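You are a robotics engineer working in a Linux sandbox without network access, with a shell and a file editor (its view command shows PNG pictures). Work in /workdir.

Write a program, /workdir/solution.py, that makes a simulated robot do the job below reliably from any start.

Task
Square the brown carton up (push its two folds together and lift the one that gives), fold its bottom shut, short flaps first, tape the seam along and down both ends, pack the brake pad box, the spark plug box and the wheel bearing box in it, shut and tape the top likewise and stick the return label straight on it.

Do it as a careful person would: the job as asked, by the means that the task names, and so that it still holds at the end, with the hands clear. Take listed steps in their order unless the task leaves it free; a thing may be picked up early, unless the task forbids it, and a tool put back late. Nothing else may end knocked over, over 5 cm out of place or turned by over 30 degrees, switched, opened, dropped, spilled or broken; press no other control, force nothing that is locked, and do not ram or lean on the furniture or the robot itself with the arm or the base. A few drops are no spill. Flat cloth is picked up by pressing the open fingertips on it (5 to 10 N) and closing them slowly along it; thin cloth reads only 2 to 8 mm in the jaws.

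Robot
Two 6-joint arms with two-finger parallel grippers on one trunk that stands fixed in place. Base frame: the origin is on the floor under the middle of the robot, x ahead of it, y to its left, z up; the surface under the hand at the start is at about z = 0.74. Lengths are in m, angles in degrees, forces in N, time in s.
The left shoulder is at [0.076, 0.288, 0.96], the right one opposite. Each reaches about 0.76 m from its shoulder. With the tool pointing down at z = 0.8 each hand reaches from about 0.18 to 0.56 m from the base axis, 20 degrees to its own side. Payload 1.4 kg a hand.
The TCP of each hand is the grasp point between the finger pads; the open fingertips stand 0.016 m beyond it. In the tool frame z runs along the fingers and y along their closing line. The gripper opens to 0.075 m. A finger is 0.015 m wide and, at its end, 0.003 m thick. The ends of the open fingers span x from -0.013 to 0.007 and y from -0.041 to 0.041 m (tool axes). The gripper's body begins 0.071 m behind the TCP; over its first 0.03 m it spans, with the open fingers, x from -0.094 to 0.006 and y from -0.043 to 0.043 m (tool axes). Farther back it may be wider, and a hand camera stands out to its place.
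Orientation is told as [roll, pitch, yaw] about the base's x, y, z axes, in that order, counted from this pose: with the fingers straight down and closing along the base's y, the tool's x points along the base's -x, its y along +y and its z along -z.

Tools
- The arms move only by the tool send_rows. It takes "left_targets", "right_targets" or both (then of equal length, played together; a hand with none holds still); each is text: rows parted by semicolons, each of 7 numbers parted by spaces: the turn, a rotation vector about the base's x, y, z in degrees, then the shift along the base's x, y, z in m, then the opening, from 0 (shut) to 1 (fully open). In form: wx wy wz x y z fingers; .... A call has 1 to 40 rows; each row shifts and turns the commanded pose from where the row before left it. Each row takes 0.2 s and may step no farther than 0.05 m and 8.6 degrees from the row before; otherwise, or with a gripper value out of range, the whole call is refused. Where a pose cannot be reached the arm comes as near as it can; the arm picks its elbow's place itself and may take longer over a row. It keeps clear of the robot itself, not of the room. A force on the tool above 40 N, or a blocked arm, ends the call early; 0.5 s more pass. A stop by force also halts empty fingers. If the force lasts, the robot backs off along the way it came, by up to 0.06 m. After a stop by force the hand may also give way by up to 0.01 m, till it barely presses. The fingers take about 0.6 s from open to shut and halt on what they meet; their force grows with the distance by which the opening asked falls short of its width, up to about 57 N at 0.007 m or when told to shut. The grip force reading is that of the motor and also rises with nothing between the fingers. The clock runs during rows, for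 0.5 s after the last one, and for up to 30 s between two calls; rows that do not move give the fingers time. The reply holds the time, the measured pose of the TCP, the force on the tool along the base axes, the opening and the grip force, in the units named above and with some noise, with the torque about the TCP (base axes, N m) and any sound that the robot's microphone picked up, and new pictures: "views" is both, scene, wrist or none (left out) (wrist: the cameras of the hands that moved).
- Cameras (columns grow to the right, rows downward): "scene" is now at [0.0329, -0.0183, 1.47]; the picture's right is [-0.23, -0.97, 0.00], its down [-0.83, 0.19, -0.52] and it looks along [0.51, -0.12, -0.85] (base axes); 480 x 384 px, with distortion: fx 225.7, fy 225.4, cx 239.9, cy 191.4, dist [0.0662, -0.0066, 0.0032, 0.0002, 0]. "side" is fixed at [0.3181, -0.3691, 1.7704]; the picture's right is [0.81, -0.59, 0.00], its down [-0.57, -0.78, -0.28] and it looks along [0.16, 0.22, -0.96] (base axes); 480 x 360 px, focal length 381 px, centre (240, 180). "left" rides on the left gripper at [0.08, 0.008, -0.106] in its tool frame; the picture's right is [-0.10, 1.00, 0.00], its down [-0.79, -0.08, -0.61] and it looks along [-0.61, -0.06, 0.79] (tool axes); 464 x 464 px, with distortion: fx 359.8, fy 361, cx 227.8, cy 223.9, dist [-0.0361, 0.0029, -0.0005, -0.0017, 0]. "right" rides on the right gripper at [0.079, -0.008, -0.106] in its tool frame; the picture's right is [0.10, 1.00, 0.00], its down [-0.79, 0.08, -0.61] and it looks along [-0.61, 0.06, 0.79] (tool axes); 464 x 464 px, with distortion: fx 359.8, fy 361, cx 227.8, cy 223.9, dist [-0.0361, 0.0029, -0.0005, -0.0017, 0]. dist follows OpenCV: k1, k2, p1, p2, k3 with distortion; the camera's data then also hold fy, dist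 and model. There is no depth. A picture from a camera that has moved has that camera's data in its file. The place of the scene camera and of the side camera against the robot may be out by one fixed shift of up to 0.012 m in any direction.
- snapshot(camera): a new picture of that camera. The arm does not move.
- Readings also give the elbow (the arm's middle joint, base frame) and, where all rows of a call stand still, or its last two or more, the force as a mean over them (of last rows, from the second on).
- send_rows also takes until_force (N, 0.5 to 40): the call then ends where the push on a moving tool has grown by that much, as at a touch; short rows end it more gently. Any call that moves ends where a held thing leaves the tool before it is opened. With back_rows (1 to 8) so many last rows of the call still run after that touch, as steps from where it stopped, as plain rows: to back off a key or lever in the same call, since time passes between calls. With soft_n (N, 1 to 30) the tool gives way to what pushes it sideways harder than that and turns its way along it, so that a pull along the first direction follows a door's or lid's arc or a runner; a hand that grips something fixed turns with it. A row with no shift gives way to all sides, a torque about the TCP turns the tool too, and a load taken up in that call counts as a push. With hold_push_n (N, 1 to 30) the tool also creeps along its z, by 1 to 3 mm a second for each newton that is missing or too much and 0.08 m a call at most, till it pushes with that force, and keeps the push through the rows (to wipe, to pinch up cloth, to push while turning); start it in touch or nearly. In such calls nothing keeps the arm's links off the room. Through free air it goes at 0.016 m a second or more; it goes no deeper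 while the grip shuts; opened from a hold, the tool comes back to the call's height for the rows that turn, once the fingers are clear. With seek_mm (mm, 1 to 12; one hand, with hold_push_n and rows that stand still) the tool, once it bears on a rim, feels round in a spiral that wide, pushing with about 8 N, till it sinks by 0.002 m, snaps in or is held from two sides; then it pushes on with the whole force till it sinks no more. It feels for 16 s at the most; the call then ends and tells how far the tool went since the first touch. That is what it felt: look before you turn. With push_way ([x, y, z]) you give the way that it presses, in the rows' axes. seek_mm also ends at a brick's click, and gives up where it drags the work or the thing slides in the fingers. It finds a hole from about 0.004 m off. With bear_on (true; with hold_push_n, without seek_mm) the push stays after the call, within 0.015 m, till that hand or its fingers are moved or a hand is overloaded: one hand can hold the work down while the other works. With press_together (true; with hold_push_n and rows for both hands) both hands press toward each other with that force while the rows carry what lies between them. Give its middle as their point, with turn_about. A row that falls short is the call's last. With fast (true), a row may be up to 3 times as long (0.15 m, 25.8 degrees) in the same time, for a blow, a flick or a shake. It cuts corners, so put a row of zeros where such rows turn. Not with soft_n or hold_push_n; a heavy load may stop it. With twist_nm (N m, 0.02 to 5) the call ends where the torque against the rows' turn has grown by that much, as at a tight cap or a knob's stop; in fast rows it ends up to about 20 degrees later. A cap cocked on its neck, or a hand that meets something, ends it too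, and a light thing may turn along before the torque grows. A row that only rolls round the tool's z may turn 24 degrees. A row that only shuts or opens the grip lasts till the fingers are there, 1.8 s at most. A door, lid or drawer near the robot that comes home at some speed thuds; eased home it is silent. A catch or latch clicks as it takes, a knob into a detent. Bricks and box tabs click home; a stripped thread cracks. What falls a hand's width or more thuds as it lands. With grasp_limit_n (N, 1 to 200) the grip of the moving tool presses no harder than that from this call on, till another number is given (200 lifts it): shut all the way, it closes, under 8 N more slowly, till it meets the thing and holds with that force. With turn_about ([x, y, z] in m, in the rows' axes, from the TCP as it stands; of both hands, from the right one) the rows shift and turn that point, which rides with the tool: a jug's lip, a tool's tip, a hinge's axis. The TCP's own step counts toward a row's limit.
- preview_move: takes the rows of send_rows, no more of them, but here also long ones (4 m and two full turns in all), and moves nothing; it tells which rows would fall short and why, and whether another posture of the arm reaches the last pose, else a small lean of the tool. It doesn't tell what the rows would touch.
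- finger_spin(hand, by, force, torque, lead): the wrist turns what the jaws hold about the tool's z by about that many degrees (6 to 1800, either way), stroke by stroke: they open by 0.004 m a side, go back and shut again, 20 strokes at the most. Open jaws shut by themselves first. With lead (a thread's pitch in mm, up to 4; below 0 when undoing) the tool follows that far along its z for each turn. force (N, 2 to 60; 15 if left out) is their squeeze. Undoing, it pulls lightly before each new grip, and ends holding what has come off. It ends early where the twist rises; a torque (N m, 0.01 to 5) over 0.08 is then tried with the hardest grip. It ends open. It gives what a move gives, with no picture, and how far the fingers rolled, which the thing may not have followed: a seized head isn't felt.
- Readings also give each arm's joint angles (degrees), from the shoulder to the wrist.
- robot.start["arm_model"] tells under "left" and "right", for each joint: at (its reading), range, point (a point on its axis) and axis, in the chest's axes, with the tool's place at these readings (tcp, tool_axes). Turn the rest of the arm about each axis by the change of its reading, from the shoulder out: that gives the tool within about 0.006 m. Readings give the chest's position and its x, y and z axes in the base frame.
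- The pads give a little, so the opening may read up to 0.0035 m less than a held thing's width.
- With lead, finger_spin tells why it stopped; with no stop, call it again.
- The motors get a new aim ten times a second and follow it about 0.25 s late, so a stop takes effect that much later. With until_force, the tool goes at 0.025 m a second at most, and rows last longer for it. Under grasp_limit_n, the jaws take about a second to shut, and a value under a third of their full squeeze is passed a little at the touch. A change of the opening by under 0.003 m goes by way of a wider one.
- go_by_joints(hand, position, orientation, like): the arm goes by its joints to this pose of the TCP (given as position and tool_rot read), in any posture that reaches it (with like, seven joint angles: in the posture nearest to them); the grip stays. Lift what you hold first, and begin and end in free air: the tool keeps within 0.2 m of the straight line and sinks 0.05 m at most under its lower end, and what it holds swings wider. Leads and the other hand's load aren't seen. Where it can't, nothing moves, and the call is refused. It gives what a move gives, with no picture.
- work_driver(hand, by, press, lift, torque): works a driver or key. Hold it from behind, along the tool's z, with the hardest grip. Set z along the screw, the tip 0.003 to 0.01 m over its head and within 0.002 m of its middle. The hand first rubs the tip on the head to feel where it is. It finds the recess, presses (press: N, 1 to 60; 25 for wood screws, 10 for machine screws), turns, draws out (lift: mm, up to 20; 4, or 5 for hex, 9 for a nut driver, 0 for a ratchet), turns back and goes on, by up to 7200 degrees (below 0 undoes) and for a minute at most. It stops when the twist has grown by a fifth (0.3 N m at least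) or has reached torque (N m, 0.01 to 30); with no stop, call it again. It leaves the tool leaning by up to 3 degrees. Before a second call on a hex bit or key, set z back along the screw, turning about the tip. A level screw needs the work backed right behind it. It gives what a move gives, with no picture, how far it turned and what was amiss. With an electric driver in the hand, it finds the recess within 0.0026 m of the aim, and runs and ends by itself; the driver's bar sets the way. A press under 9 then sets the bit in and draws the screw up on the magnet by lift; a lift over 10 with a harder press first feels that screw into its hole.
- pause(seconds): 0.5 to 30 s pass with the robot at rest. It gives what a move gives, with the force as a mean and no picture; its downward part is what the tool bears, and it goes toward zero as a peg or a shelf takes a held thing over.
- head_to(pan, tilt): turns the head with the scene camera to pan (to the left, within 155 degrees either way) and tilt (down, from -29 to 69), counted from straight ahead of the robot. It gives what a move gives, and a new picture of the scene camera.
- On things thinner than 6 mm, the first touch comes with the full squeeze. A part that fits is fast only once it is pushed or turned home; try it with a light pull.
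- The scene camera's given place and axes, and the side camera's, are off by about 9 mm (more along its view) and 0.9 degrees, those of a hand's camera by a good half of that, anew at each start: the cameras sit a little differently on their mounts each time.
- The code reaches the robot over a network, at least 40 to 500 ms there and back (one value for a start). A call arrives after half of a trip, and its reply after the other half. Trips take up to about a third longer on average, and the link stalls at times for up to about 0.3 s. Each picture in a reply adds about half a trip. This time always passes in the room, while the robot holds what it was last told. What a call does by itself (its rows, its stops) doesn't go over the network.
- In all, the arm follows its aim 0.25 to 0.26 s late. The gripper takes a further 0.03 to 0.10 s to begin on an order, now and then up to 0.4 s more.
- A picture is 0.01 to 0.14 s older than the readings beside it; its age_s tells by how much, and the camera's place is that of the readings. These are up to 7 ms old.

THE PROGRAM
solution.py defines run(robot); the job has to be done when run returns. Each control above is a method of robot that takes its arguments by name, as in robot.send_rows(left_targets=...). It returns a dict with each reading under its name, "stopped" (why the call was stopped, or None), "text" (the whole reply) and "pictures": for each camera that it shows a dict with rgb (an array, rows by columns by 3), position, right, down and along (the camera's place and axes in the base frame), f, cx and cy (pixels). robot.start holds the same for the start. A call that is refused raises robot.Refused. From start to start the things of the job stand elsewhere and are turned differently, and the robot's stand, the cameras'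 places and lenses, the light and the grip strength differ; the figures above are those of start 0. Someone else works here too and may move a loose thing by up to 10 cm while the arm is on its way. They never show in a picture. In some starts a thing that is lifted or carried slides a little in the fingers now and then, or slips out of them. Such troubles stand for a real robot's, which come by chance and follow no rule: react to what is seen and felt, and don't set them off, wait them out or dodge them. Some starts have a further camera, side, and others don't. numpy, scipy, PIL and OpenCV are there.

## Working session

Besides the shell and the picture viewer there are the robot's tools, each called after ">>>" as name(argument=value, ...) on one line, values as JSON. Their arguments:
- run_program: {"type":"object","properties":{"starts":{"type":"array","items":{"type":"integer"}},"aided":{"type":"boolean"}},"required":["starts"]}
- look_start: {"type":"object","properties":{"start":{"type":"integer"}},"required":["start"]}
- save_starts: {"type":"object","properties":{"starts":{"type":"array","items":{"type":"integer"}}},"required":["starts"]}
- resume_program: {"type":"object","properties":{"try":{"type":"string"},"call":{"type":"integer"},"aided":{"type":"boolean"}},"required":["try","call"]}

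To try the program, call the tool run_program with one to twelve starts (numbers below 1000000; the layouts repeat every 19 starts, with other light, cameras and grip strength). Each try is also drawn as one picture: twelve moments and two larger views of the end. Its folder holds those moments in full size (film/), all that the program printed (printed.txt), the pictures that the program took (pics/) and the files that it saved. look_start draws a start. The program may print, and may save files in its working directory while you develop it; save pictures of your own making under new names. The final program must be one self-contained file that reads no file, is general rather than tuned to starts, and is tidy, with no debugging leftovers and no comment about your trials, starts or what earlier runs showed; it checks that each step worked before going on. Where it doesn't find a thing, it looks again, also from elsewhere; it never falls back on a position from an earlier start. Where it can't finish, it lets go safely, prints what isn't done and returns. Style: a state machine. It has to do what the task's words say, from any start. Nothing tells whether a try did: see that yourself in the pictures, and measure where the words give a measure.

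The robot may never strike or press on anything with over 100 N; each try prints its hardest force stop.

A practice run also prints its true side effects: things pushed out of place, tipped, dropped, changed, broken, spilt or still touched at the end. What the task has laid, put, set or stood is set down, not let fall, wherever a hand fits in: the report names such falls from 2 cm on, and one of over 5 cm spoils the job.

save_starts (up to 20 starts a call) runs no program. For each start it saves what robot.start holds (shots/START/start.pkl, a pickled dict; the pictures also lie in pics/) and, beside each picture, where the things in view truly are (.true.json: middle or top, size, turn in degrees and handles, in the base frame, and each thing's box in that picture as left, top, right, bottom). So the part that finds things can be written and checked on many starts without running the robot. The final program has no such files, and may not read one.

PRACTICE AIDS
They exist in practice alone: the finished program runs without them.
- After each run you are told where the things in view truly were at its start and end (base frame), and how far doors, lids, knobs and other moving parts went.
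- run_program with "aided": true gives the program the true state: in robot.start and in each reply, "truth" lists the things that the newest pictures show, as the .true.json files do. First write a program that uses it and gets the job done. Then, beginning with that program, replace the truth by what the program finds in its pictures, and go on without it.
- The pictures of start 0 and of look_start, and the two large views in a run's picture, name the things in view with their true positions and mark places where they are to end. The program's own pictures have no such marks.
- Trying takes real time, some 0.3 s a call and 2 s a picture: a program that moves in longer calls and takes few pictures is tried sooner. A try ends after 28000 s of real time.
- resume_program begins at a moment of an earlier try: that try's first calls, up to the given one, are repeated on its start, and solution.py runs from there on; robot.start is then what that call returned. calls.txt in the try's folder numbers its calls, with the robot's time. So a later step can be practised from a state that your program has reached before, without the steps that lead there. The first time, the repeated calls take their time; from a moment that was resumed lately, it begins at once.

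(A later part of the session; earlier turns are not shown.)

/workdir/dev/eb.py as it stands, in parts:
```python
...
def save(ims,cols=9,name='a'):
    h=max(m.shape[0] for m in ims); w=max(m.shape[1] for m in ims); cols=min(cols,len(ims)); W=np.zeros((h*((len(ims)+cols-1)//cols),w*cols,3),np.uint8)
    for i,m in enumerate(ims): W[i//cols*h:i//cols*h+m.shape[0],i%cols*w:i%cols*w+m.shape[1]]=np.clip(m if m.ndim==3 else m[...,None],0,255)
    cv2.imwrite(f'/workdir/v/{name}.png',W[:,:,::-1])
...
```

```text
truly, at the end (base frame, m): brown carton middle [0.372, -0.203, 0.876], turned -53.0 degrees; brake pad box middle [0.381, 0.117, 0.757], turned 0.0 degrees; brown carton inside top [0.441, -0.151, 0.921], turned -53.0 degrees; spark plug box middle [0.387, 0.248, 0.753], turned -92.0 degrees; wheel bearing box middle [0.5, 0.221, 0.752], turned 119.0 degrees; return label middle [0.592, 0.144, 0.815], turned -93.0 degrees
truly, parts that move: brown carton left bottom flap turns from 90 (shut) to 0 (open) degrees: 0 at the start, 0 to 172 on the way, 92.3 at the end; brown carton front bottom flap turns from 90 (shut) to 0 (open) degrees: 0 at the start, -1.5 to 90.5 on the way, 89.8 at the end; brown carton back bottom flap turns from 90 (shut) to 0 (open) degrees: 0 at the start, -13.2 to 90.4 on the way, 90.3 at the end; brown carton left wall turns from 90 (shut) to 0 (open) degrees: 2 at the start, 2 to 135 on the way, 87.7 at the end; brown carton back wall turns from 90 (shut) to 0 (open) degrees: 178 at the start, 45 to 178 on the way, 92.3 at the end; brown carton left top flap turns from 90 (shut) to 0 (open) degrees: 0 at the start, 0 to 0 on the way, 0 at the end; brown carton front top flap turns from 90 (shut) to 0 (open) degrees: 0 at the start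, -3.6 to 2.7 on the way, 0.8 at the end; brown carton back top flap turns from 90 (shut) to 0 (open) degrees: 0 at the start, -1.3 to 3.7 on the way, 0.9 at the end
Trouble in clear: the hand missed the brake box.
Trouble in tape_end: the carton gives way to the roller.
The tape on the bottom is not seen all along the seam and down both ends.
Trouble in tape: the tape gun has moved in the hand.
Trouble in tape: a move was cut short: stopped in row 15 (right hand): the held thing left the tool; the commanded pose is now the measured one.
Trouble in tape: a move was cut short: stopped in row 27 (right hand): the held thing left the tool; the commanded pose is now the measured one.
Not done: everything from the step "tape" on, at the bottom of the carton.

start 1064: the program ran to its end; ended at 1314 s after 716 calls; force stops 0; side effects: none; picture: runs/113_start1064/film.png
truly, at the start (base frame, m): brown carton middle [0.495, -0.277, 0.742], turned -108.0 degrees; brake pad box middle [0.385, -0.037, 0.757], turned -60.0 degrees; brown carton inside top [0.453, -0.263, 0.828], turned -108.0 degrees; spark plug box middle [0.503, 0.131, 0.753], turned -38.0 degrees; wheel bearing box middle [0.38, 0.076, 0.752], turned 166.0 degrees; return label middle [0.585, -0.01, 0.815], turned -90.0 degrees; brown carton left bottom flap middle [0.421, -0.215, 0.749], turned to 0.0 degrees (shut 90.0, open 0.0); brown carton front bottom flap middle [0.406, -0.247, 0.742], turned to 0.0 degrees (shut 90.0, open 0.0); brown carton back bottom flap middle [0.353, -0.409, 0.752], turned to 0.0 degrees (shut 90.0, open 0.0); brown carton left wall middle [0.506, -0.244, 0.749], turned to 2.0 degrees (shut 90.0, open 0.0); brown carton back wall middle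 [0.442, -0.438, 0.752], turned to 178.0 degrees (shut 90.0, open 0.0); label feeder middle [0.611, -0.01, 0.777], turned -90.0 degrees; brown carton left top flap middle [0.592, -0.272, 0.749], turned to 0.0 degrees (shut 90.0, open 0.0); brown carton front top flap middle [0.584, -0.306, 0.742], turned to 0.0 degrees (shut 90.0, open 0.0); brown carton back top flap middle [0.531, -0.468, 0.752], turned to 0.0 degrees (shut 90.0, open 0.0)
truly, at the end (base frame, m): brake pad box middle [0.429, -0.25, 0.764], turned -54.0 degrees; spark plug box middle [0.486, -0.202, 0.76], turned -53.0 degrees; wheel bearing box middle [0.435, -0.238, 0.793], turned 127.0 degrees; return label middle [0.454, -0.161, 0.845], turned -140.0 degrees; brown carton back wall middle [0.345, -0.236, 0.792], turned to 92.1 degrees (shut 90.0, open 0.0); red tape gun middle [0.475, -0.686, 0.769], turned 10.0 degrees; brown carton back top flap middle [0.38, -0.211, 0.843], turned to 90.0 degrees (shut 90.0, open 0.0)
truly, parts that move: brown carton left bottom flap turns from 90 (shut) to 0 (open) degrees: 0 at the start, 0 to 170.2 on the way, 89.7 at the end; brown carton front bottom flap turns from 90 (shut) to 0 (open) degrees: 0 at the start, -1.5 to 90.5 on the way, 90 at the end; brown carton back bottom flap turns from 90 (shut) to 0 (open) degrees: 0 at the start, -12.6 to 90.4 on the way, 90 at the end; brown carton left wall turns from 90 (shut) to 0 (open) degrees: 2 at the start, 2 to 135 on the way, 87.9 at the end; brown carton back wall turns from 90 (shut) to 0 (open) degrees: 178 at the start, 45 to 178 on the way, 92.1 at the end; brown carton left top flap turns from 90 (shut) to 0 (open) degrees: 0 at the start, 0 to 172 on the way, 93 at the end; brown carton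 front top flap turns from 90 (shut) to 0 (open) degrees: 0 at the start, -12.7 to 90.3 on the way, 90.2 at the end; brown carton back top flap turns from 90 (shut) to 0 (open) degrees: 0 at the start, -0.2 to 90.3 on the way, 90 at the end
Trouble in tape_end: a move was cut short: stopped in row 2 (right hand): the held thing left the tool; the commanded pose is now the measured one.
Trouble in pack: a move was cut short: stopped in row 3 (left hand): the held thing left the tool; the commanded pose is now the measured one.
Trouble in recover: a move was cut short: stopped in row 1 (left hand): the held thing left the tool; the commanded pose is now the measured one.
The label lies 2 degrees off the seam.
```

```bash
cd /workdir; cmp solution.py final_113.py && echo same; python3 -c "
from PIL import Image, ImageDraw
import glob
S=[1047,1048,1050,1053,1054,1055,1056,1057,1060,1061,1063,1064]
W=Image.new('RGB',(4*480,3*330))
for i,s in enumerate(S):
    f=sorted(glob.glob('runs/113_start%d/pics/*scene.png'%s),key=lambda p:int(p.split('/')[-1].split('_')[0]))[-1]
    im=Image.open(f).convert('RGB').crop((110,90,430,310)).resize((480,330),Image.BICUBIC); ImageDraw.Draw(im).text((4,4),str(s),fill='yellow'); W.paste(im,(i%4*480,i//4*330))
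W.save('v/a.png')"
```

```text
same
```

View /workdir/v/a.png

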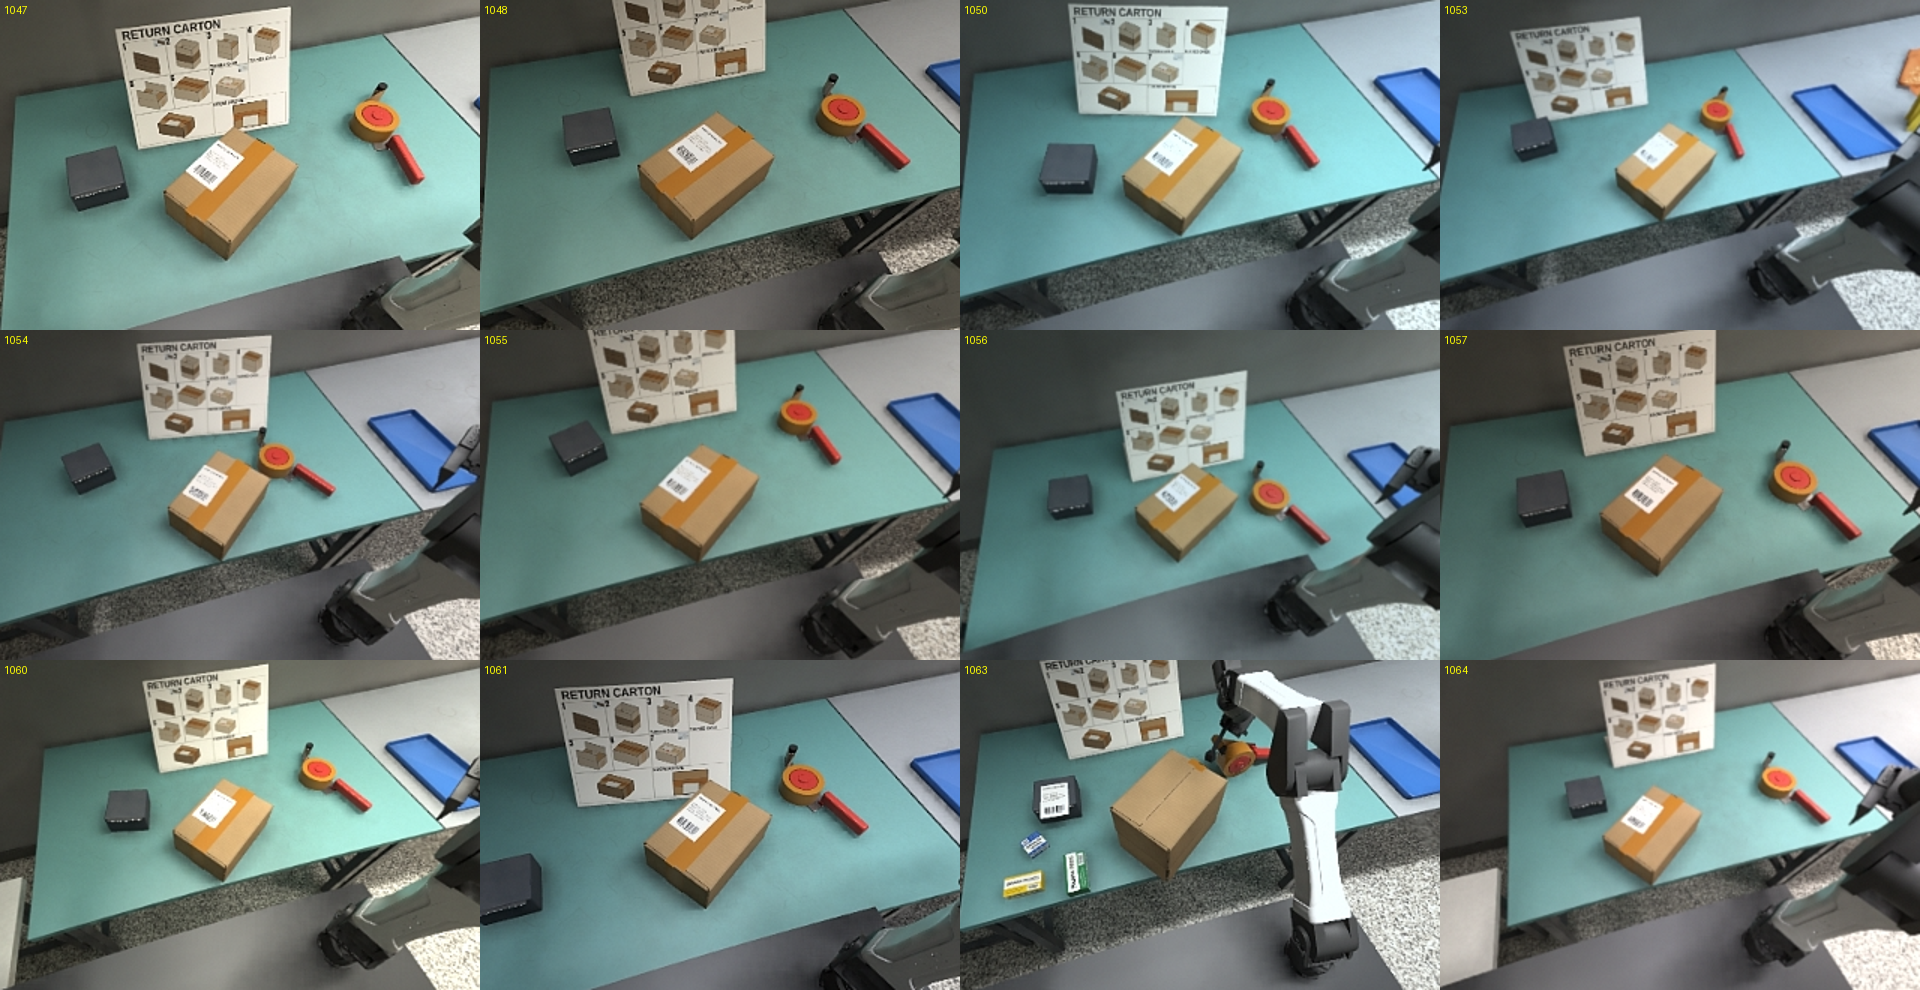

